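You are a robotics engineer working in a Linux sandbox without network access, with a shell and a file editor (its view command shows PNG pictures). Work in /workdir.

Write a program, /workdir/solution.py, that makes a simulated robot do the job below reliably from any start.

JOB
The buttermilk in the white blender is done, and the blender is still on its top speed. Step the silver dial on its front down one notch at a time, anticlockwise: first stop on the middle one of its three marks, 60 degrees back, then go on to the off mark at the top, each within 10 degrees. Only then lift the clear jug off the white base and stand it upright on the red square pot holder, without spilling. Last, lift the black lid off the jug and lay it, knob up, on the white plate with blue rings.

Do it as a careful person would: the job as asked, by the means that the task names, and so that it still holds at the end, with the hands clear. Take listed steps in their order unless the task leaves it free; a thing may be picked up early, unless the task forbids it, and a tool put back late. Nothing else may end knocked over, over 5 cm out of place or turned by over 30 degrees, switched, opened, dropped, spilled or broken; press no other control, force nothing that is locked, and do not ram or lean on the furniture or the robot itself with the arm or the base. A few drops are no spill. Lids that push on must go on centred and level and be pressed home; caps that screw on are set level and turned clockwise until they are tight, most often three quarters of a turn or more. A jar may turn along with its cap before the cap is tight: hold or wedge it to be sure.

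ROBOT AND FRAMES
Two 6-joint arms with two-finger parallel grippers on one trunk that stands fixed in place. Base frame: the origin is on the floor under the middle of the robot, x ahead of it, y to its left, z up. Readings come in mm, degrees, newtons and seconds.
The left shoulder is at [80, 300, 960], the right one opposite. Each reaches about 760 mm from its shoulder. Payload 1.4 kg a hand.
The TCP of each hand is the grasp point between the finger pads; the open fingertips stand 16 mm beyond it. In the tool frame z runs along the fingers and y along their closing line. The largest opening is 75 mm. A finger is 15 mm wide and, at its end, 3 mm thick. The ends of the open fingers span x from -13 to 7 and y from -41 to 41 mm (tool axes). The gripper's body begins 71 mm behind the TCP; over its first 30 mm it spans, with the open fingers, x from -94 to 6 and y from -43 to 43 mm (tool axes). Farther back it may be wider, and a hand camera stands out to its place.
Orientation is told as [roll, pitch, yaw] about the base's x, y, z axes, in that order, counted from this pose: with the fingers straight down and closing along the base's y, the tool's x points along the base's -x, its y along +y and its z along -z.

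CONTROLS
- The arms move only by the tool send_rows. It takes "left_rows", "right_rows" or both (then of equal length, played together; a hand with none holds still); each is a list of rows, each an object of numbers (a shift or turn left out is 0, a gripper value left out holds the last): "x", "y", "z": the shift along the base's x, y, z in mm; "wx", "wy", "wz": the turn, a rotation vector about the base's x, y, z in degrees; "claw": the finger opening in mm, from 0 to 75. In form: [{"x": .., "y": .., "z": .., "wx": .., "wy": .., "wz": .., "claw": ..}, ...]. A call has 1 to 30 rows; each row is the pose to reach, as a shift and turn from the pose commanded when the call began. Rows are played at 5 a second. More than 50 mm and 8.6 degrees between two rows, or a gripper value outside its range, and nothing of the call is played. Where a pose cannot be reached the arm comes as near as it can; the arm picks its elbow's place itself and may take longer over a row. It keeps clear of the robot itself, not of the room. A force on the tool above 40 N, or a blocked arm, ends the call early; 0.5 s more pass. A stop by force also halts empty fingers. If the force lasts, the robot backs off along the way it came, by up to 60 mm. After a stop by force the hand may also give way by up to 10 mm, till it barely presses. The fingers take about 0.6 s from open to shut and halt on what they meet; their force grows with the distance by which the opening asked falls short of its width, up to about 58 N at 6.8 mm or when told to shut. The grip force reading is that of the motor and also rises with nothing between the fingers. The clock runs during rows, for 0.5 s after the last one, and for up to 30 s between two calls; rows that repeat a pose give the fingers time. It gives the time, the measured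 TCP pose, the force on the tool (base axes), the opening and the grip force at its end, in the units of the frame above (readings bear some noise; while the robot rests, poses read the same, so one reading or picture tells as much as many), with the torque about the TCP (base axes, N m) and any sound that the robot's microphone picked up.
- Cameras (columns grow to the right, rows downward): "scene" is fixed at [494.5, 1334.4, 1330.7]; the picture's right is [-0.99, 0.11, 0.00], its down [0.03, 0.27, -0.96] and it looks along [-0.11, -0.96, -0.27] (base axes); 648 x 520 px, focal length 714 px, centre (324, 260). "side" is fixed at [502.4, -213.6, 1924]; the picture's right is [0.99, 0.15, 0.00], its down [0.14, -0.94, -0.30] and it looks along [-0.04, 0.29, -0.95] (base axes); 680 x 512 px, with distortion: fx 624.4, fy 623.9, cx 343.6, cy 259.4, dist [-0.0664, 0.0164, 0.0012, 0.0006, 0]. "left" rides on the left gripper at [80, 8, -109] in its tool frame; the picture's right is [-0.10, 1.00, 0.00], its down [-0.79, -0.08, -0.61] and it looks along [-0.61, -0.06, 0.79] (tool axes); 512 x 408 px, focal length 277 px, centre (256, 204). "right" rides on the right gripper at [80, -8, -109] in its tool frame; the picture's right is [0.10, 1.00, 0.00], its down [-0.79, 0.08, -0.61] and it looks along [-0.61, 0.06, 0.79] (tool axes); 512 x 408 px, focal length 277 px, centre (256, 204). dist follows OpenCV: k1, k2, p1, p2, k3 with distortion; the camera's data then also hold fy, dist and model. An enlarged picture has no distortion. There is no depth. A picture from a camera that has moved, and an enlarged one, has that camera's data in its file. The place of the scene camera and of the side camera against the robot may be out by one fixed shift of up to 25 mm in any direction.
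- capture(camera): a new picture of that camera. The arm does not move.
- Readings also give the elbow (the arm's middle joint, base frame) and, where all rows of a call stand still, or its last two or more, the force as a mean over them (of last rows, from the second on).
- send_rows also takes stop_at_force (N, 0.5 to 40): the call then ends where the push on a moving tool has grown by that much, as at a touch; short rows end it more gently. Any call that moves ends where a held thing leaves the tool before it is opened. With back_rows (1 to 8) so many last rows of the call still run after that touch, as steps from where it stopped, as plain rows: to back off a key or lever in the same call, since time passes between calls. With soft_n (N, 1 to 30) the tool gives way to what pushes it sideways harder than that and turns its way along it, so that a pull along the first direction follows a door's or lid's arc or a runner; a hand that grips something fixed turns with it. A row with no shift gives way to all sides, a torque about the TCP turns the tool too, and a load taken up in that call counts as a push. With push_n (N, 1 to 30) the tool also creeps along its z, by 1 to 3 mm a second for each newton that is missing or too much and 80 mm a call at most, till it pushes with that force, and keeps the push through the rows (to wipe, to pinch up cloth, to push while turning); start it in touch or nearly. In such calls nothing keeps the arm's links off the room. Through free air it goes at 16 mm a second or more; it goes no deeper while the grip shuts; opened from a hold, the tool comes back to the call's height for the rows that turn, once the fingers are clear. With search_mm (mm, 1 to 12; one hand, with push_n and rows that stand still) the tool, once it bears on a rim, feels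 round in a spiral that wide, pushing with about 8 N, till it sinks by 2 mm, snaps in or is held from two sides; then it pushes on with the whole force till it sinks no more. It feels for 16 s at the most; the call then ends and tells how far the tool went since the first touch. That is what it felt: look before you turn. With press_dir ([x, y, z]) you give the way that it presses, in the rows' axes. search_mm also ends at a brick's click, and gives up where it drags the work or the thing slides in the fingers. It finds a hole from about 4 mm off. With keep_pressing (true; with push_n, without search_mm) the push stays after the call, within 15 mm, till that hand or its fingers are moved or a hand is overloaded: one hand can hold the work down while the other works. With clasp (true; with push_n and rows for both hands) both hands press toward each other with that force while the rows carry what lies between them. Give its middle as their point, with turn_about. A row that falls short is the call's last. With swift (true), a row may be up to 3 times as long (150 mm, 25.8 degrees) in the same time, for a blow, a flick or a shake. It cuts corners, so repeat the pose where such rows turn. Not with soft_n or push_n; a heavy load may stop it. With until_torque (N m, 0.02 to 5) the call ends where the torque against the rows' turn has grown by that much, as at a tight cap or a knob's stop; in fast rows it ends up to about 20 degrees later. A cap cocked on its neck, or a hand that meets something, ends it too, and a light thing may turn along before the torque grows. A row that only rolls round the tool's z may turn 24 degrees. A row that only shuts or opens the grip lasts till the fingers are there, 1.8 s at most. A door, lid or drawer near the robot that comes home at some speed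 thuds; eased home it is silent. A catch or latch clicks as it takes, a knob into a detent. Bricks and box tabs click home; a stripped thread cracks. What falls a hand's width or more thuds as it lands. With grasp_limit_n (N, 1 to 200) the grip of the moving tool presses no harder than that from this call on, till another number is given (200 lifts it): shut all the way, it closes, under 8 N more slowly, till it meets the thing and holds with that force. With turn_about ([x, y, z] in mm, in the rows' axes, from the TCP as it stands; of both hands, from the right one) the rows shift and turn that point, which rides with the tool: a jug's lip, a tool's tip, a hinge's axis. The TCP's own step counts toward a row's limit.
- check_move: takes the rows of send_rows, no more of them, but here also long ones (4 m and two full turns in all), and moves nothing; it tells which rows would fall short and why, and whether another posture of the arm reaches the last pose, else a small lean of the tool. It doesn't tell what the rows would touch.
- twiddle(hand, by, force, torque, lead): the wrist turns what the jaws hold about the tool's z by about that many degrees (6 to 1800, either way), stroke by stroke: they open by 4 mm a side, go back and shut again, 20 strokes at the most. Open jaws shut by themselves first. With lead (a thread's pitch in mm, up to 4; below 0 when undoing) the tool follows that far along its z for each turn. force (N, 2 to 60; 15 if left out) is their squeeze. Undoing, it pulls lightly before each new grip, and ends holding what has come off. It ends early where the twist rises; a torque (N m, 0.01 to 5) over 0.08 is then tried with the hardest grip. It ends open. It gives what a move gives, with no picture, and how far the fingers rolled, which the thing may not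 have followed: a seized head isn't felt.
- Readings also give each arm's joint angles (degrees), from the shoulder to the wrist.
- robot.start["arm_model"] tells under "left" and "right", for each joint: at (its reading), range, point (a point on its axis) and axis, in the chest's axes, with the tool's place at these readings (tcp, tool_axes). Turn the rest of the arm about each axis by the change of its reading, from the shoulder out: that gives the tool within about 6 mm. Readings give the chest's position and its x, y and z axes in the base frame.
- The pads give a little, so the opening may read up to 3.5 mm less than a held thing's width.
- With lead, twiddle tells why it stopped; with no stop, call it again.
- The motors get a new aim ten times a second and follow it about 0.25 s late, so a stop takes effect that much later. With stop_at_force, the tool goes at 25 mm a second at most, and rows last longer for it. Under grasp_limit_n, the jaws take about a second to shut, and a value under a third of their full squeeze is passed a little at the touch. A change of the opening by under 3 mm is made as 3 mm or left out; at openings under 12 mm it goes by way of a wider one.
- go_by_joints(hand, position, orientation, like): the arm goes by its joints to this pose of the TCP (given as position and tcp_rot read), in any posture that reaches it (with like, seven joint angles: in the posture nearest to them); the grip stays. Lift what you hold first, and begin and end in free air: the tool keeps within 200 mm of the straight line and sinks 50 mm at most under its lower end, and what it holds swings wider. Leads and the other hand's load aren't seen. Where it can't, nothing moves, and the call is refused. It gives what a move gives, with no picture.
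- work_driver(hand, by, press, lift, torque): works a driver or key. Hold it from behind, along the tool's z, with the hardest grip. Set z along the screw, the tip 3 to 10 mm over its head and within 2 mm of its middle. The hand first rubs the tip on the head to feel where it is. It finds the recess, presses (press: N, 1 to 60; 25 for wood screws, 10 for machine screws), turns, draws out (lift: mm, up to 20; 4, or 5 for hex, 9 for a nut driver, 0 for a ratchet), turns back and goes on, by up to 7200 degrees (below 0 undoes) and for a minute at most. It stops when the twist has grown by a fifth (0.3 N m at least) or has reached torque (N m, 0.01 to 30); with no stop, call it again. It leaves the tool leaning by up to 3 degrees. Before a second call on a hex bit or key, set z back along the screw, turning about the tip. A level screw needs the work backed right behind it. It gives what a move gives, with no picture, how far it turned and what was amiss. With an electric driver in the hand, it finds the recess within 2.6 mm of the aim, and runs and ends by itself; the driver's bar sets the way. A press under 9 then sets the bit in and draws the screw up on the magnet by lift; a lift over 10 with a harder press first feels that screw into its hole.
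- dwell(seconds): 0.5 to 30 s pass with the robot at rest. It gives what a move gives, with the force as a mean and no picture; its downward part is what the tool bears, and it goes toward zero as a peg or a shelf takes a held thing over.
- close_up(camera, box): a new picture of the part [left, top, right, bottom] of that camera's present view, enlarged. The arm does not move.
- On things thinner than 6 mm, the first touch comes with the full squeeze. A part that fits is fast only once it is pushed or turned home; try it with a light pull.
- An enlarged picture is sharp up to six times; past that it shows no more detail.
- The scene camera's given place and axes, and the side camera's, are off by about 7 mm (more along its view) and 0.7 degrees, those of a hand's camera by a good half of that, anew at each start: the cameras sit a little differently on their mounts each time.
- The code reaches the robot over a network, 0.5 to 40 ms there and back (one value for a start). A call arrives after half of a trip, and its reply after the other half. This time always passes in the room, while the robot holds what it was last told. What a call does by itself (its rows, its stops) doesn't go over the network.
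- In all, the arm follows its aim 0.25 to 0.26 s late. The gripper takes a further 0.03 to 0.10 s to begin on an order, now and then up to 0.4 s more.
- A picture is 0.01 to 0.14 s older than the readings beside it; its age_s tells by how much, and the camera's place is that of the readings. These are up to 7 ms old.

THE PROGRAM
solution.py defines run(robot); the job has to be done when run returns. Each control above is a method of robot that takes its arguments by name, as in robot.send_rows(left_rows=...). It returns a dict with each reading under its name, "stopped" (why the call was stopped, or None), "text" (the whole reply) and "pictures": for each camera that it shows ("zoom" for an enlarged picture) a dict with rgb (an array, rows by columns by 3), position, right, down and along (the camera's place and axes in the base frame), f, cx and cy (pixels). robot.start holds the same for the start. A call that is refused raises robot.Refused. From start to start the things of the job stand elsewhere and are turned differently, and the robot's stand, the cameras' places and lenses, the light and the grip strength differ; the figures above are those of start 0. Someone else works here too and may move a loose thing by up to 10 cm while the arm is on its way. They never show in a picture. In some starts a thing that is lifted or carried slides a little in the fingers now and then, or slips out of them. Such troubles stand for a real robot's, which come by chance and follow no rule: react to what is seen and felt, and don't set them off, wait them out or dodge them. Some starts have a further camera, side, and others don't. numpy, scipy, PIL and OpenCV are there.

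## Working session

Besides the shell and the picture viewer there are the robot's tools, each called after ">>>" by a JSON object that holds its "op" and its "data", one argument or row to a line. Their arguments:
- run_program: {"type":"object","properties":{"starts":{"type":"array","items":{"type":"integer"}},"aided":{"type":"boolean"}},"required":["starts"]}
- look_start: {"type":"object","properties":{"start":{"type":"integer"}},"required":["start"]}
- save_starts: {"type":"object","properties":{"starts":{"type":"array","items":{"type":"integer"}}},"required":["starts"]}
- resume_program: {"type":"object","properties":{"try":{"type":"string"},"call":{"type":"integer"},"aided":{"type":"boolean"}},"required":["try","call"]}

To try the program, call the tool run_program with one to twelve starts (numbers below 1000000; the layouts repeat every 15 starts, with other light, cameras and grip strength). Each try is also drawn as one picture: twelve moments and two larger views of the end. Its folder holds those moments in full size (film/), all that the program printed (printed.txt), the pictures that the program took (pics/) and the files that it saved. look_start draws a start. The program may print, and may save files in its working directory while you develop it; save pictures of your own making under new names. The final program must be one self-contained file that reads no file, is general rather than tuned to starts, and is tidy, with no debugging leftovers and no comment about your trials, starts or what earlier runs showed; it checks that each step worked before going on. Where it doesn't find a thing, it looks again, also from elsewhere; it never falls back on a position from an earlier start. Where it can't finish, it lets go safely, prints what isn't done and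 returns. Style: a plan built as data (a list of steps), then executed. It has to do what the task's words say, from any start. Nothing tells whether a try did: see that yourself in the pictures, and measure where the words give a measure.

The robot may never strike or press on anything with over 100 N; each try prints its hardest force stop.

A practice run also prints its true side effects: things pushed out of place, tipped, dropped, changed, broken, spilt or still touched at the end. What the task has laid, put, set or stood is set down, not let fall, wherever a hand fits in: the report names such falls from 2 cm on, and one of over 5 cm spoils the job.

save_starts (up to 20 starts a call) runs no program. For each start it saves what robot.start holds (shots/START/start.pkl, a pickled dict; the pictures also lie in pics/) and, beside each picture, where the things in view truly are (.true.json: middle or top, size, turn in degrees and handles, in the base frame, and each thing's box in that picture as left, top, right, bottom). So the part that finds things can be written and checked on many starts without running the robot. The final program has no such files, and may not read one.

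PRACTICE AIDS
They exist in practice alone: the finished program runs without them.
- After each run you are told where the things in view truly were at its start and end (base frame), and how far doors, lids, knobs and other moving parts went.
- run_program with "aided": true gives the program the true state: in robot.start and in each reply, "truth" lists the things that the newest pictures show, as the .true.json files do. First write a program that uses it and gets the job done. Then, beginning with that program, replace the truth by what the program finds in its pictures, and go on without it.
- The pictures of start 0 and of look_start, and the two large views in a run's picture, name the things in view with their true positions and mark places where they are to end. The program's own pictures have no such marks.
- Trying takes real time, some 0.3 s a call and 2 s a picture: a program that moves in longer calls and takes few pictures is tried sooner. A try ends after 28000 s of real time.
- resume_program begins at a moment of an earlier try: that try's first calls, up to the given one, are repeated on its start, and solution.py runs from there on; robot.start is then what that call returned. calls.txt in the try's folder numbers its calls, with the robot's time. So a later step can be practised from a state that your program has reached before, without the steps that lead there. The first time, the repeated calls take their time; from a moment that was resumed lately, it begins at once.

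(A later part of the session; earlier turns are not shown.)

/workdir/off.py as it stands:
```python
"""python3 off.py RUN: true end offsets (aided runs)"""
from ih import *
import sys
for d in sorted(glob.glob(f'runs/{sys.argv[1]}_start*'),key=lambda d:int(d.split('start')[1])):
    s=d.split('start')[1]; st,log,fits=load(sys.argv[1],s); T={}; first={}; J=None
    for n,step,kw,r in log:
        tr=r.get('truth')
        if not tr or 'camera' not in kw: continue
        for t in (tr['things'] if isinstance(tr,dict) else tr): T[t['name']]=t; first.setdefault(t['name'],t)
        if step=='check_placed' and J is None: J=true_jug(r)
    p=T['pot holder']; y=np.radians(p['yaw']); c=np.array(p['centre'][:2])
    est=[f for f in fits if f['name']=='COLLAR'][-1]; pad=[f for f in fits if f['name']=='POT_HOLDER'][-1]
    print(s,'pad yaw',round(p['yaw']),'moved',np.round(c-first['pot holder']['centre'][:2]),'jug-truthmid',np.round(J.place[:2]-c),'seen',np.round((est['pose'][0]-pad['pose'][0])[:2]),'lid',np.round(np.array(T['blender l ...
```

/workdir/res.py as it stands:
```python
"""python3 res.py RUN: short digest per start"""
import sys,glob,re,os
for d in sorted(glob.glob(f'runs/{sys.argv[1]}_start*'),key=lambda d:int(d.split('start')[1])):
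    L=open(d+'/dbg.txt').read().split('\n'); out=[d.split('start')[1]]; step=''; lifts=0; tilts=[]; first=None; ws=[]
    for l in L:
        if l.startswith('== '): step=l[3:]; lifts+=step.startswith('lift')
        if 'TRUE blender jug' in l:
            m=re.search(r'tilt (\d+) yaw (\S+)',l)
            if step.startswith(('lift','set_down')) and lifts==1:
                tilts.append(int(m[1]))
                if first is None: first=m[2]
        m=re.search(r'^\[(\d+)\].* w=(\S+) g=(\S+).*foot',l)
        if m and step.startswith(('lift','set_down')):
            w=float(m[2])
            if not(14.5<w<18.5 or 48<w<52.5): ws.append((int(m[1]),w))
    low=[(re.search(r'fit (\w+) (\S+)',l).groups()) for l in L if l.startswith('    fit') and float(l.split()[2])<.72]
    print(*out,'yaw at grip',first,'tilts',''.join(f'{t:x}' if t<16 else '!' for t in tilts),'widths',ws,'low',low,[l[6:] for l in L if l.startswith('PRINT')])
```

>>> {"op": "run_program", "data": {
  "starts": [23,41,65,73,47,52,57,49],
  "aided": true
}}

```text
start 23: the program ran to its end; ended at 200 s after 185 calls; force stops 0; side effects: none; picture: runs/044_start23/film.png
truly, at the start (base frame, mm): mixer grinder speed dial middle [577.0, -10.0, 885.0], turned to 120.0 degrees (shut 0.0, open 120.0); blender jug middle [670.0, -35.0, 1053.0], turned -90.0 degrees; pot holder middle [480.0, 150.0, 806.0], turned -90.0 degrees; blender lid middle [670.0, -10.0, 1162.0], turned -90.0 degrees; dinner plate middle [300.0, 396.0, 812.0], turned 1.0 degrees; tongs middle [515.0, 475.0, 815.0], turned -87.0 degrees; chilli middle [450.0, -50.0, 810.0], turned -80.0 degrees; chilli middle [485.0, -50.0, 810.0], turned -88.0 degrees; dish cloth middle [303.0, 47.0, 801.0], its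 own corners [[224.0, 132.0, 801.0], [219.0, -27.0, 801.0], [378.0, -34.0, 801.0], [383.0, 125.0, 801.0]], 100% lying open; top right drawers drawer middle [441.0, 100.0, 688.0], slid to 0.0 (shut 0.0, open 475.0); chilli middle [520.0, -50.0, 810.0], turned -96.0 degrees; cinnamon jar middle [685.0, 355.0, 923.0], turned 180.0 degrees; lid middle [685.0, 355.0, 957.0], turned 180.0 degrees; oil spoon middle [565.0, 550.0, 807.0], turned 82.0 degrees; paprika jar middle [690.0, 355.0, 1045.0], turned 180.0 degrees; kitchen scale tare button middle [694.0, 140.0, 819.0], slid to -0.0 (shut 0.0, open 2.0)
truly, at the end (base frame, mm): mixer grinder speed dial middle [577.0, -10.0, 885.0], turned to 0.2 degrees (shut 0.0, open 120.0); blender jug middle [491.0, 145.0, 913.0], turned -54.0 degrees; pot holder middle [489.0, 160.0, 806.0], turned -89.0 degrees; blender lid middle [306.0, 404.0, 822.0], turned -82.0 degrees; dinner plate middle [300.0, 396.0, 812.0], turned 0.0 degrees; lid middle [690.0, 355.0, 1079.0], turned 180.0 degrees; paprika jar middle [690.0, 355.0, 1045.0], turned 180.0 degrees; lid middle [685.0, 355.0, 957.0], turned 180.0 degrees; tongs middle [515.0, 475.0, 815.0], turned -87.0 degrees; cinnamon jar middle [685.0, 355.0, 923.0], turned 180.0 degrees; dish cloth middle [303.0, 47.0, 801.0], its own corners [[224.0, 132.0, 801.0], [219.0, -27.0, 801.0], [378.0, -34.0, 801.0], [383.0, 125.0, 801.0]], 100% lying open; chilli middle [450.0, -50.0, 810.0], turned -80.0 degrees; chilli middle [485.0, -50.0, 810.0], turned -88.0 degrees; chilli middle [520.0, -50.0, 810.0], turned -96.0 degrees; lid middle [780.0, 355.0, 1079.0], turned -180.0 degrees; lid middle [722.0, 487.0, 940.0], turned -72.0 degrees
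truly, parts that move: mixer grinder speed dial turns from 0 (shut) to 120 (open) degrees: 120 at the start, 0.2 to 120 on the way, 0.2 at the end; top right drawers drawer slides from 0 (shut) to 475 (open) mm: 0 at the start, 0 to 0 on the way, 0 at the end; kitchen scale tare button slides from 0 (shut) to 2 (open) mm: -0 at the start, -0 to -0 on the way, -0 at the end; second right drawers drawer slides from 0 (shut) to 475 (open) mm: 0 at the start, 0 to 0 on the way, 0 at the end; mixer grinder drive turns from 0 (shut) to 180 (open) degrees: 129402 at the start, 129402 to 129402 on the way, 129402 at the end
Done.

start 41: the program ran to its end; ended at 207 s after 190 calls; force stops 0; side effects: none; picture: runs/044_start41/film.png
truly, at the start (base frame, mm): mixer grinder speed dial middle [577.0, -60.0, 885.0], turned to 120.0 degrees (shut 0.0, open 120.0); blender jug middle [670.0, -85.0, 1053.0], turned -90.0 degrees; pot holder middle [480.0, 100.0, 806.0], turned -90.0 degrees; blender lid middle [670.0, -60.0, 1162.0], turned -90.0 degrees; dinner plate middle [334.0, 324.0, 812.0], turned 87.0 degrees; tongs middle [515.0, 425.0, 815.0], turned -87.0 degrees; chilli middle [450.0, -100.0, 810.0], turned -80.0 degrees; chilli middle [485.0, -100.0, 810.0], turned -88.0 degrees; chilli middle [520.0, -100.0, 810.0], turned -96.0 degrees; cinnamon jar middle [685.0, 305.0, 923.0], turned 180.0 degrees; oil spoon middle [565.0, 500.0, 807.0], turned 82.0 degrees; top right drawers drawer middle [441.0, 50.0, 688.0], slid to 0.0 (shut 0.0, open 475.0); dish cloth middle [303.0, -3.0, 801.0], its own corners [[224.0, 82.0, 801.0], [219.0, -77.0, 801.0], [378.0, -84.0, 801.0], [383.0, 75.0, 801.0]], 100% lying open; paprika jar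 middle [690.0, 305.0, 1045.0], turned 180.0 degrees; oil jar middle [722.0, 437.0, 874.0], turned -72.0 degrees; lid middle [722.0, 437.0, 940.0], turned -72.0 degrees
truly, at the end (base frame, mm): mixer grinder speed dial middle [577.0, -60.0, 885.0], turned to 0.5 degrees (shut 0.0, open 120.0); blender jug middle [490.0, 88.0, 913.0], turned -52.0 degrees; pot holder middle [487.0, 108.0, 806.0], turned -90.0 degrees; blender lid middle [342.0, 329.0, 822.0], turned -48.0 degrees; dinner plate middle [334.0, 324.0, 812.0], turned 87.0 degrees; paprika jar middle [690.0, 305.0, 1045.0], turned 180.0 degrees; tongs middle [515.0, 425.0, 815.0], turned -87.0 degrees; chilli middle [450.0, -100.0, 810.0], turned -80.0 degrees; chilli middle [485.0, -100.0, 810.0], turned -88.0 degrees; cinnamon jar middle [685.0, 305.0, 923.0], turned 180.0 degrees; chilli middle [520.0, -100.0, 810.0], turned -96.0 degrees; oil spoon middle [565.0, 500.0, 807.0], turned 82.0 degrees; lid middle [722.0, 437.0, 940.0], turned -72.0 degrees; dish cloth middle [303.0, -3.0, 801.0], its own corners [[224.0, 82.0, 801.0], [219.0, -77.0, 801.0], [378.0, -84.0, 801.0], [383.0, 75.0, 801.0]], 100% lying open; lid middle [780.0, 305.0, 1079.0], turned -180.0 degrees; black pepper jar middle [780.0, 305.0, 1045.0], turned 180.0 degrees
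truly, parts that move: mixer grinder speed dial turns from 0 (shut) to 120 (open) degrees: 120 at the start, 0.5 to 120 on the way, 0.5 at the end; top right drawers drawer slides from 0 (shut) to 475 (open) mm: 0 at the start, 0 to 0 on the way, 0 at the end; kitchen scale tare button slides from 0 (shut) to 2 (open) mm: -0 at the start, -0 to -0 on the way, -0 at the end; second right drawers drawer slides from 0 (shut) to 475 (open) mm: 0 at the start, 0 to 0 on the way, 0 at the end; mixer grinder drive turns from 0 (shut) to 180 (open) degrees: 126630 at the start, 126630 to 126630 on the way, 126630 at the end
Done.

start 65: the program ran to its end; ended at 221 s after 200 calls; force stops 0; side effects: none; picture: runs/044_start65/film.png
truly, at the start (base frame, mm): mixer grinder speed dial middle [627.0, -60.0, 885.0], turned to 120.0 degrees (shut 0.0, open 120.0); blender jug middle [720.0, -85.0, 1053.0], turned -90.0 degrees; pot holder middle [530.0, 100.0, 806.0], turned -90.0 degrees; blender lid middle [720.0, -60.0, 1162.0], turned -90.0 degrees; dinner plate middle [370.0, 422.0, 812.0], turned 5.0 degrees; tongs middle [565.0, 425.0, 815.0], turned -87.0 degrees; chilli middle [500.0, -100.0, 810.0], turned -80.0 degrees; chilli middle [535.0, -100.0, 810.0], turned -88.0 degrees; chilli middle [570.0, -100.0, 810.0], turned -96.0 degrees; dish cloth middle [353.0, -3.0, 801.0], its own corners [[274.0, 82.0, 801.0], [269.0, -77.0, 801.0], [428.0, -84.0, 801.0], [433.0, 75.0, 801.0]], 100% lying open; oil spoon middle [615.0, 500.0, 807.0], turned 82.0 degrees; top right drawers drawer middle [491.0, 50.0, 688.0], slid to 0.0 (shut 0.0, open 475.0); cinnamon jar middle [735.0, 305.0, 923.0], turned 180.0 degrees; lid middle [735.0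, 305.0, 957.0], turned 180.0 degrees; paprika jar middle [740.0, 305.0, 1045.0], turned 180.0 degrees; lid middle [740.0, 305.0, 1079.0], turned 180.0 degrees
truly, at the end (base frame, mm): mixer grinder speed dial middle [627.0, -60.0, 885.0], turned to 0.0 degrees (shut 0.0, open 120.0); blender jug middle [538.0, 83.0, 913.0], turned -64.0 degrees; pot holder middle [537.0, 105.0, 806.0], turned -89.0 degrees; blender lid middle [370.0, 425.0, 822.0], turned -32.0 degrees; dinner plate middle [370.0, 422.0, 812.0], turned 5.0 degrees; tongs middle [565.0, 425.0, 815.0], turned -87.0 degrees; lid middle [740.0, 305.0, 1079.0], turned 180.0 degrees; chilli middle [500.0, -100.0, 810.0], turned -80.0 degrees; paprika jar middle [740.0, 305.0, 1045.0], turned 180.0 degrees; chilli middle [535.0, -100.0, 810.0], turned -88.0 degrees; lid middle [735.0, 305.0, 957.0], turned 180.0 degrees; chilli middle [570.0, -100.0, 810.0], turned -96.0 degrees; cinnamon jar middle [735.0, 305.0, 923.0], turned 180.0 degrees; dish cloth middle [353.0, -3.0, 801.0], its own corners [[274.0, 82.0, 801.0], [269.0, -77.0, 801.0], [428.0, -84.0, 801.0], [433.0, 75.0, 801.0]], 100% lying open
truly, parts that move: mixer grinder speed dial turns from 0 (shut) to 120 (open) degrees: 120 at the start, -0 to 120 on the way, 0 at the end; top right drawers drawer slides from 0 (shut) to 475 (open) mm: 0 at the start, 0 to 0 on the way, 0 at the end; kitchen scale tare button slides from 0 (shut) to 2 (open) mm: -0 at the start, -0 to -0 on the way, -0 at the end; mixer grinder drive turns from 0 (shut) to 180 (open) degrees: 125276 at the start, 125276 to 125276 on the way, 125276 at the end
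Done.

start 73: the program ran to its end; ended at 200 s after 192 calls; force stops 0; side effects: none; picture: runs/044_start73/film.png
truly, at the start (base frame, mm): mixer grinder speed dial middle [577.0, -60.0, 885.0], turned to 120.0 degrees (shut 0.0, open 120.0); blender jug middle [670.0, -85.0, 1053.0], turned -90.0 degrees; pot holder middle [480.0, 100.0, 806.0], turned -90.0 degrees; blender lid middle [670.0, -60.0, 1162.0], turned -90.0 degrees; dinner plate middle [318.0, 343.0, 812.0], turned 96.0 degrees; tongs middle [515.0, 425.0, 815.0], turned -87.0 degrees; chilli middle [450.0, -100.0, 810.0], turned -80.0 degrees; chilli middle [485.0, -100.0, 810.0], turned -88.0 degrees; chilli middle [520.0, -100.0, 810.0], turned -96.0 degrees; cinnamon jar middle [685.0, 305.0, 923.0], turned 180.0 degrees; oil spoon middle [565.0, 500.0, 807.0], turned 82.0 degrees; dish cloth middle [303.0, -3.0, 801.0], its own corners [[224.0, 82.0, 801.0], [219.0, -77.0, 801.0], [378.0, -84.0, 801.0], [383.0, 75.0, 801.0]], 100% lying open; paprika jar middle [690.0, 305.0, 1045.0], turned 180.0 degrees; oil jar middle [722.0, 437.0, 874.0], turned -72.0 degrees; wooden spatula middle [687.0, 506.0, 869.0], turned -178.0 degrees; lid middle [722.0, 437.0, 940.0], turned -72.0 degrees
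truly, at the end (base frame, mm): mixer grinder speed dial middle [577.0, -60.0, 885.0], turned to 0.2 degrees (shut 0.0, open 120.0); blender jug middle [497.0, 91.0, 913.0], turned -53.0 degrees; pot holder middle [487.0, 106.0, 806.0], turned -90.0 degrees; blender lid middle [321.0, 346.0, 822.0], turned -20.0 degrees; dinner plate middle [318.0, 343.0, 812.0], turned 96.0 degrees; paprika jar middle [690.0, 305.0, 1045.0], turned 180.0 degrees; tongs middle [515.0, 425.0, 815.0], turned -87.0 degrees; chilli middle [450.0, -100.0, 810.0], turned -80.0 degrees; chilli middle [485.0, -100.0, 810.0], turned -88.0 degrees; cinnamon jar middle [685.0, 305.0, 923.0], turned 180.0 degrees; chilli middle [520.0, -100.0, 810.0], turned -96.0 degrees; oil spoon middle [565.0, 500.0, 807.0], turned 82.0 degrees; lid middle [722.0, 437.0, 940.0], turned -72.0 degrees; dish cloth middle [303.0, -3.0, 801.0], its own corners [[224.0, 82.0, 801.0], [219.0, -77.0, 801.0], [378.0, -84.0, 801.0], [383.0, 75.0, 801.0]], 100% lying open; mixer grinder drive middle [670.0, -60.0, 946.0], turned to 118752.7 degrees (shut 0.0, open 180.0); black pepper jar middle [780.0, 305.0, 1045.0], turned 180.0 degrees
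truly, parts that move: mixer grinder speed dial turns from 0 (shut) to 120 (open) degrees: 120 at the start, 0.2 to 120 on the way, 0.2 at the end; kitchen scale tare button slides from 0 (shut) to 2 (open) mm: -0 at the start, -0 to -0 on the way, -0 at the end; second right drawers drawer slides from 0 (shut) to 475 (open) mm: 0 at the start, 0 to 0 on the way, 0 at the end; mixer grinder drive turns from 0 (shut) to 180 (open) degrees: 118753 at the start, 118753 to 118753 on the way, 118753 at the end; right pot cupboard door turns from 0 (shut) to 108 (open) degrees: 0 at the start, 0 to 0 on the way, 0 at the end
Done.

start 47: the program ran to its end; ended at 209 s after 187 calls; force stops 0; side effects: none; picture: runs/044_start47/film.png
truly, at the start (base frame, mm): mixer grinder speed dial middle [627.0, -60.0, 885.0], turned to 120.0 degrees (shut 0.0, open 120.0); blender jug middle [720.0, -85.0, 1053.0], turned -90.0 degrees; pot holder middle [620.0, 142.0, 806.0], turned 92.0 degrees; blender lid middle [720.0, -60.0, 1162.0], turned -90.0 degrees; dinner plate middle [384.0, 348.0, 812.0], turned 89.0 degrees; tongs middle [565.0, 425.0, 815.0], turned -87.0 degrees; chilli middle [500.0, -100.0, 810.0], turned -80.0 degrees; chilli middle [535.0, -100.0, 810.0], turned -88.0 degrees; chilli middle [570.0, -100.0, 810.0], turned -96.0 degrees; dish cloth middle [353.0, -3.0, 801.0], its own corners [[274.0, 82.0, 801.0], [269.0, -77.0, 801.0], [428.0, -84.0, 801.0], [433.0, 75.0, 801.0]], 100% lying open; oil spoon middle [615.0, 500.0, 807.0], turned 82.0 degrees; top right drawers drawer middle [491.0, 50.0, 688.0], slid to 0.0 (shut 0.0, open 475.0); cinnamon jar middle [735.0, 305.0, 923.0], turned 180.0 degrees; lid middle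 [735.0, 305.0, 957.0], turned 180.0 degrees; paprika jar middle [740.0, 305.0, 1045.0], turned 180.0 degrees; lid middle [740.0, 305.0, 1079.0], turned 180.0 degrees
truly, at the end (base frame, mm): mixer grinder speed dial middle [627.0, -60.0, 885.0], turned to 0.0 degrees (shut 0.0, open 120.0); blender jug middle [637.0, 115.0, 912.0], turned -87.0 degrees; pot holder middle [621.0, 142.0, 806.0], turned 92.0 degrees; blender lid middle [391.0, 347.0, 822.0], turned -91.0 degrees; dinner plate middle [384.0, 348.0, 812.0], turned 89.0 degrees; tongs middle [565.0, 425.0, 815.0], turned -87.0 degrees; chilli middle [500.0, -100.0, 810.0], turned -80.0 degrees; lid middle [740.0, 305.0, 1079.0], turned 180.0 degrees; paprika jar middle [740.0, 305.0, 1045.0], turned 180.0 degrees; chilli middle [535.0, -100.0, 810.0], turned -88.0 degrees; lid middle [735.0, 305.0, 957.0], turned 180.0 degrees; chilli middle [570.0, -100.0, 810.0], turned -96.0 degrees; dish cloth middle [353.0, -3.0, 801.0], its own corners [[274.0, 82.0, 801.0], [269.0, -77.0, 801.0], [428.0, -84.0, 801.0], [433.0, 75.0, 801.0]], 100% lying open; cinnamon jar middle [735.0, 305.0, 923.0], turned 180.0 degrees
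truly, parts that move: mixer grinder speed dial turns from 0 (shut) to 120 (open) degrees: 120 at the start, 0 to 120 on the way, 0 at the end; top right drawers drawer slides from 0 (shut) to 475 (open) mm: 0 at the start, 0 to 0 on the way, 0 at the end; kitchen scale tare button slides from 0 (shut) to 2 (open) mm: -0 at the start, -0 to -0 on the way, -0 at the end; second right drawers drawer slides from 0 (shut) to 475 (open) mm: 0 at the start, 0 to 0 on the way, 0 at the end; mixer grinder drive turns from 0 (shut) to 180 (open) degrees: 128401 at the start, 128401 to 128401 on the way, 128401 at the end
Done.

start 52: the program ran to its end; ended at 214 s after 182 calls; force stops 0; side effects: none; picture: runs/044_start52/film.png
truly, at the start (base frame, mm): mixer grinder speed dial middle [577.0, -60.0, 885.0], turned to 120.0 degrees (shut 0.0, open 120.0); blender jug middle [670.0, -85.0, 1053.0], turned -90.0 degrees; pot holder middle [547.0, 127.0, 806.0], turned 177.0 degrees; blender lid middle [670.0, -60.0, 1162.0], turned -90.0 degrees; dinner plate middle [310.0, 386.0, 812.0], turned 102.0 degrees; tongs middle [515.0, 425.0, 815.0], turned -87.0 degrees; chilli middle [450.0, -100.0, 810.0], turned -80.0 degrees; chilli middle [485.0, -100.0, 810.0], turned -88.0 degrees; chilli middle [520.0, -100.0, 810.0], turned -96.0 degrees; cinnamon jar middle [685.0, 305.0, 923.0], turned 180.0 degrees; oil spoon middle [565.0, 500.0, 807.0], turned 82.0 degrees; lid middle [685.0, 305.0, 957.0], turned 180.0 degrees; top right drawers drawer middle [441.0, 50.0, 688.0], slid to 0.0 (shut 0.0, open 475.0); dish cloth middle [303.0, -3.0, 801.0], its own corners [[224.0, 82.0, 801.0], [219.0, -77.0, 801.0], [378.0, -84.0, 801.0],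 [383.0, 75.0, 801.0]], 100% lying open; paprika jar middle [690.0, 305.0, 1045.0], turned 180.0 degrees; lid middle [690.0, 305.0, 1079.0], turned 180.0 degrees
truly, at the end (base frame, mm): mixer grinder speed dial middle [577.0, -60.0, 885.0], turned to 0.2 degrees (shut 0.0, open 120.0); blender jug middle [530.0, 72.0, 913.0], turned -107.0 degrees; pot holder middle [538.0, 86.0, 806.0], turned 172.0 degrees; blender lid middle [321.0, 396.0, 823.0], turned -106.0 degrees; dinner plate middle [310.0, 386.0, 812.0], turned 102.0 degrees; lid middle [690.0, 305.0, 1079.0], turned 180.0 degrees; tongs middle [515.0, 425.0, 815.0], turned -87.0 degrees; paprika jar middle [690.0, 305.0, 1045.0], turned 180.0 degrees; lid middle [685.0, 305.0, 957.0], turned 180.0 degrees; chilli middle [450.0, -100.0, 810.0], turned -80.0 degrees; chilli middle [485.0, -100.0, 810.0], turned -88.0 degrees; cinnamon jar middle [685.0, 305.0, 923.0], turned 180.0 degrees; chilli middle [520.0, -100.0, 810.0], turned -96.0 degrees; oil spoon middle [565.0, 500.0, 807.0], turned 82.0 degrees; lid middle [722.0, 437.0, 940.0], turned -72.0 degrees; dish cloth middle [303.0, -3.0, 801.0], its own corners [[224.0, 82.0, 801.0], [219.0, -77.0, 801.0], [378.0, -84.0, 801.0], [383.0, 75.0, 801.0]], 100% lying open
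truly, parts that move: mixer grinder speed dial turns from 0 (shut) to 120 (open) degrees: 120 at the start, 0.2 to 120 on the way, 0.2 at the end; top right drawers drawer slides from 0 (shut) to 475 (open) mm: 0 at the start, 0 to 0 on the way, 0 at the end; kitchen scale tare button slides from 0 (shut) to 2 (open) mm: -0 at the start, -0 to -0 on the way, -0 at the end; second right drawers drawer slides from 0 (shut) to 475 (open) mm: 0 at the start, 0 to 0 on the way, 0 at the end; mixer grinder drive turns from 0 (shut) to 180 (open) degrees: 128802 at the start, 128802 to 128802 on the way, 128802 at the end; right pot cupboard door turns from 0 (shut) to 108 (open) degrees: 0 at the start, 0 to 0 on the way, 0 at the end
Done.

start 57: the program ran to its end; ended at 208 s after 198 calls; force stops 0; side effects: none; picture: runs/044_start57/film.png
truly, at the start (base frame, mm): mixer grinder speed dial middle [577.0, -60.0, 885.0], turned to 120.0 degrees (shut 0.0, open 120.0); blender jug middle [670.0, -85.0, 1053.0], turned -90.0 degrees; pot holder middle [479.0, 63.0, 806.0], turned 100.0 degrees; blender lid middle [670.0, -60.0, 1162.0], turned -90.0 degrees; dinner plate middle [309.0, 328.0, 812.0], turned -83.0 degrees; tongs middle [515.0, 425.0, 815.0], turned -87.0 degrees; chilli middle [450.0, -100.0, 810.0], turned -80.0 degrees; chilli middle [485.0, -100.0, 810.0], turned -88.0 degrees; chilli middle [520.0, -100.0, 810.0], turned -96.0 degrees; cinnamon jar middle [685.0, 305.0, 923.0], turned 180.0 degrees; oil spoon middle [565.0, 500.0, 807.0], turned 82.0 degrees; lid middle [685.0, 305.0, 957.0], turned 180.0 degrees; top right drawers drawer middle [441.0, 50.0, 688.0], slid to 0.0 (shut 0.0, open 475.0); dish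 cloth middle [303.0, -3.0, 801.0], its own corners [[224.0, 82.0, 801.0], [219.0, -77.0, 801.0], [378.0, -84.0, 801.0], [383.0, 75.0, 801.0]], 100% lying open; paprika jar middle [690.0, 305.0, 1045.0], turned 180.0 degrees; lid middle [690.0, 305.0, 1079.0], turned 180.0 degrees
truly, at the end (base frame, mm): mixer grinder speed dial middle [577.0, -60.0, 885.0], turned to 0.2 degrees (shut 0.0, open 120.0); blender jug middle [515.0, 52.0, 912.0], turned -76.0 degrees; pot holder middle [483.0, 77.0, 806.0], turned 97.0 degrees; blender lid middle [313.0, 341.0, 823.0], turned -2.0 degrees; dinner plate middle [309.0, 328.0, 812.0], turned -83.0 degrees; lid middle [690.0, 305.0, 1079.0], turned 180.0 degrees; paprika jar middle [690.0, 305.0, 1045.0], turned 180.0 degrees; tongs middle [515.0, 425.0, 815.0], turned -87.0 degrees; lid middle [685.0, 305.0, 957.0], turned 180.0 degrees; chilli middle [450.0, -100.0, 810.0], turned -80.0 degrees; chilli middle [485.0, -100.0, 810.0], turned -88.0 degrees; cinnamon jar middle [685.0, 305.0, 923.0], turned 180.0 degrees; chilli middle [520.0, -100.0, 810.0], turned -96.0 degrees; lid middle [722.0, 437.0, 940.0], turned -72.0 degrees; oil spoon middle [565.0, 500.0, 807.0], turned 82.0 degrees; dish cloth middle [303.0, -3.0, 801.0], its own corners [[224.0, 82.0, 801.0], [219.0, -77.0, 801.0], [378.0, -84.0, 801.0], [383.0, 75.0, 801.0]], 100% lying open
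truly, parts that move: mixer grinder speed dial turns from 0 (shut) to 120 (open) degrees: 120 at the start, 0.2 to 120 on the way, 0.2 at the end; top right drawers drawer slides from 0 (shut) to 475 (open) mm: 0 at the start, 0 to 0 on the way, 0 at the end; kitchen scale tare button slides from 0 (shut) to 2 (open) mm: -0 at the start, -0 to -0 on the way, -0 at the end; second right drawers drawer slides from 0 (shut) to 475 (open) mm: 0 at the start, 0 to 0 on the way, 0 at the end; mixer grinder drive turns from 0 (shut) to 180 (open) degrees: 126212 at the start, 126212 to 126212 on the way, 126212 at the end; right pot cupboard door turns from 0 (shut) to 108 (open) degrees: 0 at the start, 0 to 0 on the way, 0 at the end
Done.

start 49: the program ran to its end; ended at 196 s after 184 calls; force stops 0; side effects: none; picture: runs/044_start49/film.png
truly, at the start (base frame, mm): mixer grinder speed dial middle [627.0, -110.0, 885.0], turned to 120.0 degrees (shut 0.0, open 120.0); blender jug middle [720.0, -135.0, 1053.0], turned -90.0 degrees; pot holder middle [530.0, 21.0, 806.0], turned 170.0 degrees; blender lid middle [720.0, -110.0, 1162.0], turned -90.0 degrees; dinner plate middle [390.0, 260.0, 812.0], turned -90.0 degrees; chilli middle [500.0, -150.0, 810.0], turned -80.0 degrees; tongs middle [565.0, 375.0, 815.0], turned -87.0 degrees; chilli middle [535.0, -150.0, 810.0], turned -88.0 degrees; chilli middle [570.0, -150.0, 810.0], turned -96.0 degrees; dish cloth middle [353.0, -53.0, 801.0], its own corners [[274.0, 32.0, 801.0], [269.0, -127.0, 801.0], [428.0, -134.0, 801.0], [433.0, 25.0, 801.0]], 100% lying open; oil spoon middle [615.0, 450.0, 807.0], turned 82.0 degrees; top right drawers drawer middle [491.0, 0.0,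 688.0], slid to 0.0 (shut 0.0, open 475.0); chutney bowl middle [500.0, 650.0, 820.0], turned -90.0 degrees; mixer grinder middle [720.0, -110.0, 875.0], turned -90.0 degrees; wooden spatula middle [737.0, 456.0, 869.0], turned -178.0 degrees; oil jar middle [772.0, 387.0, 874.0], turned -72.0 degrees
truly, at the end (base frame, mm): mixer grinder speed dial middle [627.0, -110.0, 885.0], turned to 0.3 degrees (shut 0.0, open 120.0); blender jug middle [542.0, 2.0, 913.0], turned -83.0 degrees; pot holder middle [536.0, 27.0, 806.0], turned 170.0 degrees; blender lid middle [403.0, 258.0, 823.0], turned -79.0 degrees; dinner plate middle [390.0, 260.0, 812.0], turned -90.0 degrees; chilli middle [500.0, -150.0, 810.0], turned -80.0 degrees; tongs middle [565.0, 375.0, 815.0], turned -87.0 degrees; chilli middle [535.0, -150.0, 810.0], turned -88.0 degrees; dish cloth middle [353.0, -53.0, 801.0], its own corners [[274.0, 32.0, 801.0], [269.0, -127.0, 801.0], [428.0, -134.0, 801.0], [433.0, 25.0, 801.0]], 100% lying open; chilli middle [570.0, -150.0, 810.0], turned -96.0 degrees; oil spoon middle [615.0, 450.0, 807.0], turned 82.0 degrees
truly, parts that move: mixer grinder speed dial turns from 0 (shut) to 120 (open) degrees: 120 at the start, 0.3 to 120 on the way, 0.3 at the end; top right drawers drawer slides from 0 (shut) to 475 (open) mm: 0 at the start, 0 to 0 on the way, 0 at the end; kitchen scale tare button slides from 0 (shut) to 2 (open) mm: -0 at the start, -0 to -0 on the way, -0 at the end; mixer grinder drive turns from 0 (shut) to 180 (open) degrees: 124537 at the start, 124537 to 124537 on the way, 124537 at the end
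Done.
```

```bash
cd /workdir && python3 res.py 044 | sed 's/ low .*\] \[/ [/'; python3 off.py 044; python3 off.py 032; grep -c REHANG runs/044_*/dbg.txt
```

```text
23 yaw at grip -81.0 tilts ab996688 widths [(77, 14.4), (78, 14.4), (79, 30.0), (81, 14.4), (82, 14.5), (83, 14.4), (85, 14.4), (86, 14.4), (87, 14.4), (88, 14.4), (89, 14.4), (90, 14.4), (91, 14.4), (92, 14.4), (93, 14.4), (94, 14.4), (95, 14.4), (97, 14.4), (98, 14.4), (99, 14.4), (100, 14.4), (101, 14.4), (105, 14.4), (106, 14.4), (107, 14.4), (108, 14.4), (112, 14.4), (113, 14.4), (114, 14.4), (115, 14.4), (116, 14.4), (117, 14.4), (118, 14.4), (119, 14.4), (120, 14.4), (121, 14.4), (122, 14.4)] ['Done.']
41 yaw at grip -79.0 tilts fc66442266 widths [(87, 14.5), (88, 14.5), (89, 14.5), (91, 14.5), (92, 14.5), (93, 14.5), (94, 14.5), (95, 14.5), (96, 14.5), (100, 14.5), (101, 14.5), (102, 14.5), (106, 14.5), (107, 14.5), (108, 14.5), (112, 14.5), (113, 14.5), (114, 14.5), (115, 14.5), (116, 14.5), (117, 14.5), (118, 14.5), (119, 14.5), (120, 14.5), (121, 14.5)] ['Done.']
47 yaw at grip -88.0 tilts !!!!!!44 widths [] ['Done.']
49 yaw at grip -85.0 tilts !!dd7744 widths [] ['Done.']
52 yaw at grip -79.0 tilts fd554466 widths [(75, 14.3)] ['Done.']
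57 yaw at grip -79.0 tilts !!885533 widths [] ['Done.']
65 yaw at grip -78.0 tilts bb88776688 widths [(79, 14.4), (80, 14.4), (81, 14.4), (82, 14.3), (83, 14.3), (84, 14.3), (86, 14.3), (87, 14.3), (88, 14.3), (89, 14.4), (90, 14.4), (91, 14.4), (92, 14.4), (93, 14.4), (94, 14.4), (95, 14.4), (97, 14.4), (98, 14.4), (99, 14.4), (100, 14.4), (101, 14.4), (105, 14.4), (106, 14.4), (107, 14.4), (111, 14.4), (115, 14.4), (116, 14.4), (117, 14.4), (118, 14.4), (119, 14.4), (120, 14.4), (121, 14.4), (122, 14.4), (123, 14.4), (124, 14.4)] ['Done.']
73 yaw at grip -76.0 tilts f!885533 widths [(77, 14.5), (78, 14.5), (80, 14.5), (81, 14.5), (82, 14.5), (83, 14.5), (84, 14.5), (85, 14.5), (86, 14.5), (87, 14.5), (88, 14.5), (89, 14.5), (90, 14.5), (92, 14.5), (93, 14.5), (94, 14.5), (95, 14.5), (96, 14.5), (97, 14.5), (101, 14.5), (102, 14.5), (103, 14.5), (107, 14.3), (108, 14.3), (109, 14.3), (110, 14.3), (111, 14.3), (112, 14.3), (113, 14.3), (114, 14.3), (115, 14.3), (116, 14.3), (117, 14.3)] ['Done.']
23 pad yaw -89 moved [ 9. 10.] jug-truthmid [-10.  -0.] seen [1. 2.] lid [ 6.  8. 10.]
41 pad yaw -90 moved [7. 8.] jug-truthmid [-10.  -6.] seen [-1. -0.] lid [ 8.  5. 10.]
47 pad yaw 92 moved [1. 0.] jug-truthmid [15. -2.] seen [1. 0.] lid [ 7. -1. 10.]
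49 pad yaw 170 moved [6. 6.] jug-truthmid [ 0. -3.] seen [-4. -7.] lid [13. -2. 11.]
52 pad yaw 172 moved [ -9. -41.] jug-truthmid [10. 55.] seen [-6. -1.] lid [11. 10. 11.]
57 pad yaw 97 moved [ 4. 14.] jug-truthmid [25. -2.] seen [9. 2.] lid [ 4. 13. 11.]
65 pad yaw -89 moved [7. 5.] jug-truthmid [-7. -4.] seen [ 3. -1.] lid [ 0.  3. 10.]
73 pad yaw -90 moved [7. 6.] jug-truthmid [-3.  1.] seen [7. 3.] lid [ 3.  3. 10.]
51 pad yaw 1 moved [ 6. 11.] jug-truthmid [  2. -12.] seen [1. 5.] lid [ 5.  1. 10.]
52 pad yaw 176 moved [5. 4.] jug-truthmid [1. 7.] seen [ 0. -0.] lid [ 9. 12. 11.]
53 pad yaw -89 moved [4. 3.] jug-truthmid [-11.   2.] seen [1. 4.] lid [ 8.  9. 10.]
54 pad yaw 86 moved [5. 7.] jug-truthmid [20. -3.] seen [8. 4.] lid [ 9.  9. 11.]
55 pad yaw 91 moved [4. 5.] jug-truthmid [16. -1.] seen [1. 2.] lid [10.  0. 10.]
56 pad yaw -89 moved [8. 6.] jug-truthmid [-5. -2.] seen [4. 1.] lid [11.  6. 11.]
57 pad yaw 99 moved [6. 6.] jug-truthmid [13.  4.] seen [0. 7.] lid [15. -5. 11.]
58 pad yaw -89 moved [6. 5.] jug-truthmid [-5. -3.] seen [2. 2.] lid [ 5.  6. 10.]
59 pad yaw -90 moved [6. 4.] jug-truthmid [3. 6.] seen [13.  9.] lid [ 6.  7. 10.]
60 pad yaw -89 moved [6. 6.] jug-truthmid [-12.   1.] seen [-0.  6.] lid [11.  6. 11.]
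61 pad yaw -90 moved [1. 1.] jug-truthmid [-9.  4.] seen [3. 7.] lid [ 5.  2. 10.]
62 pad yaw 92 moved [ 0. -1.] jug-truthmid [15. -1.] seen [3. 2.] lid [ 6. -2. 10.]
runs/044_start23/dbg.txt:0
runs/044_start41/dbg.txt:0
runs/044_start47/dbg.txt:0
runs/044_start49/dbg.txt:0
runs/044_start52/dbg.txt:0
runs/044_start57/dbg.txt:0
runs/044_start65/dbg.txt:5
runs/044_start73/dbg.txt:0
```

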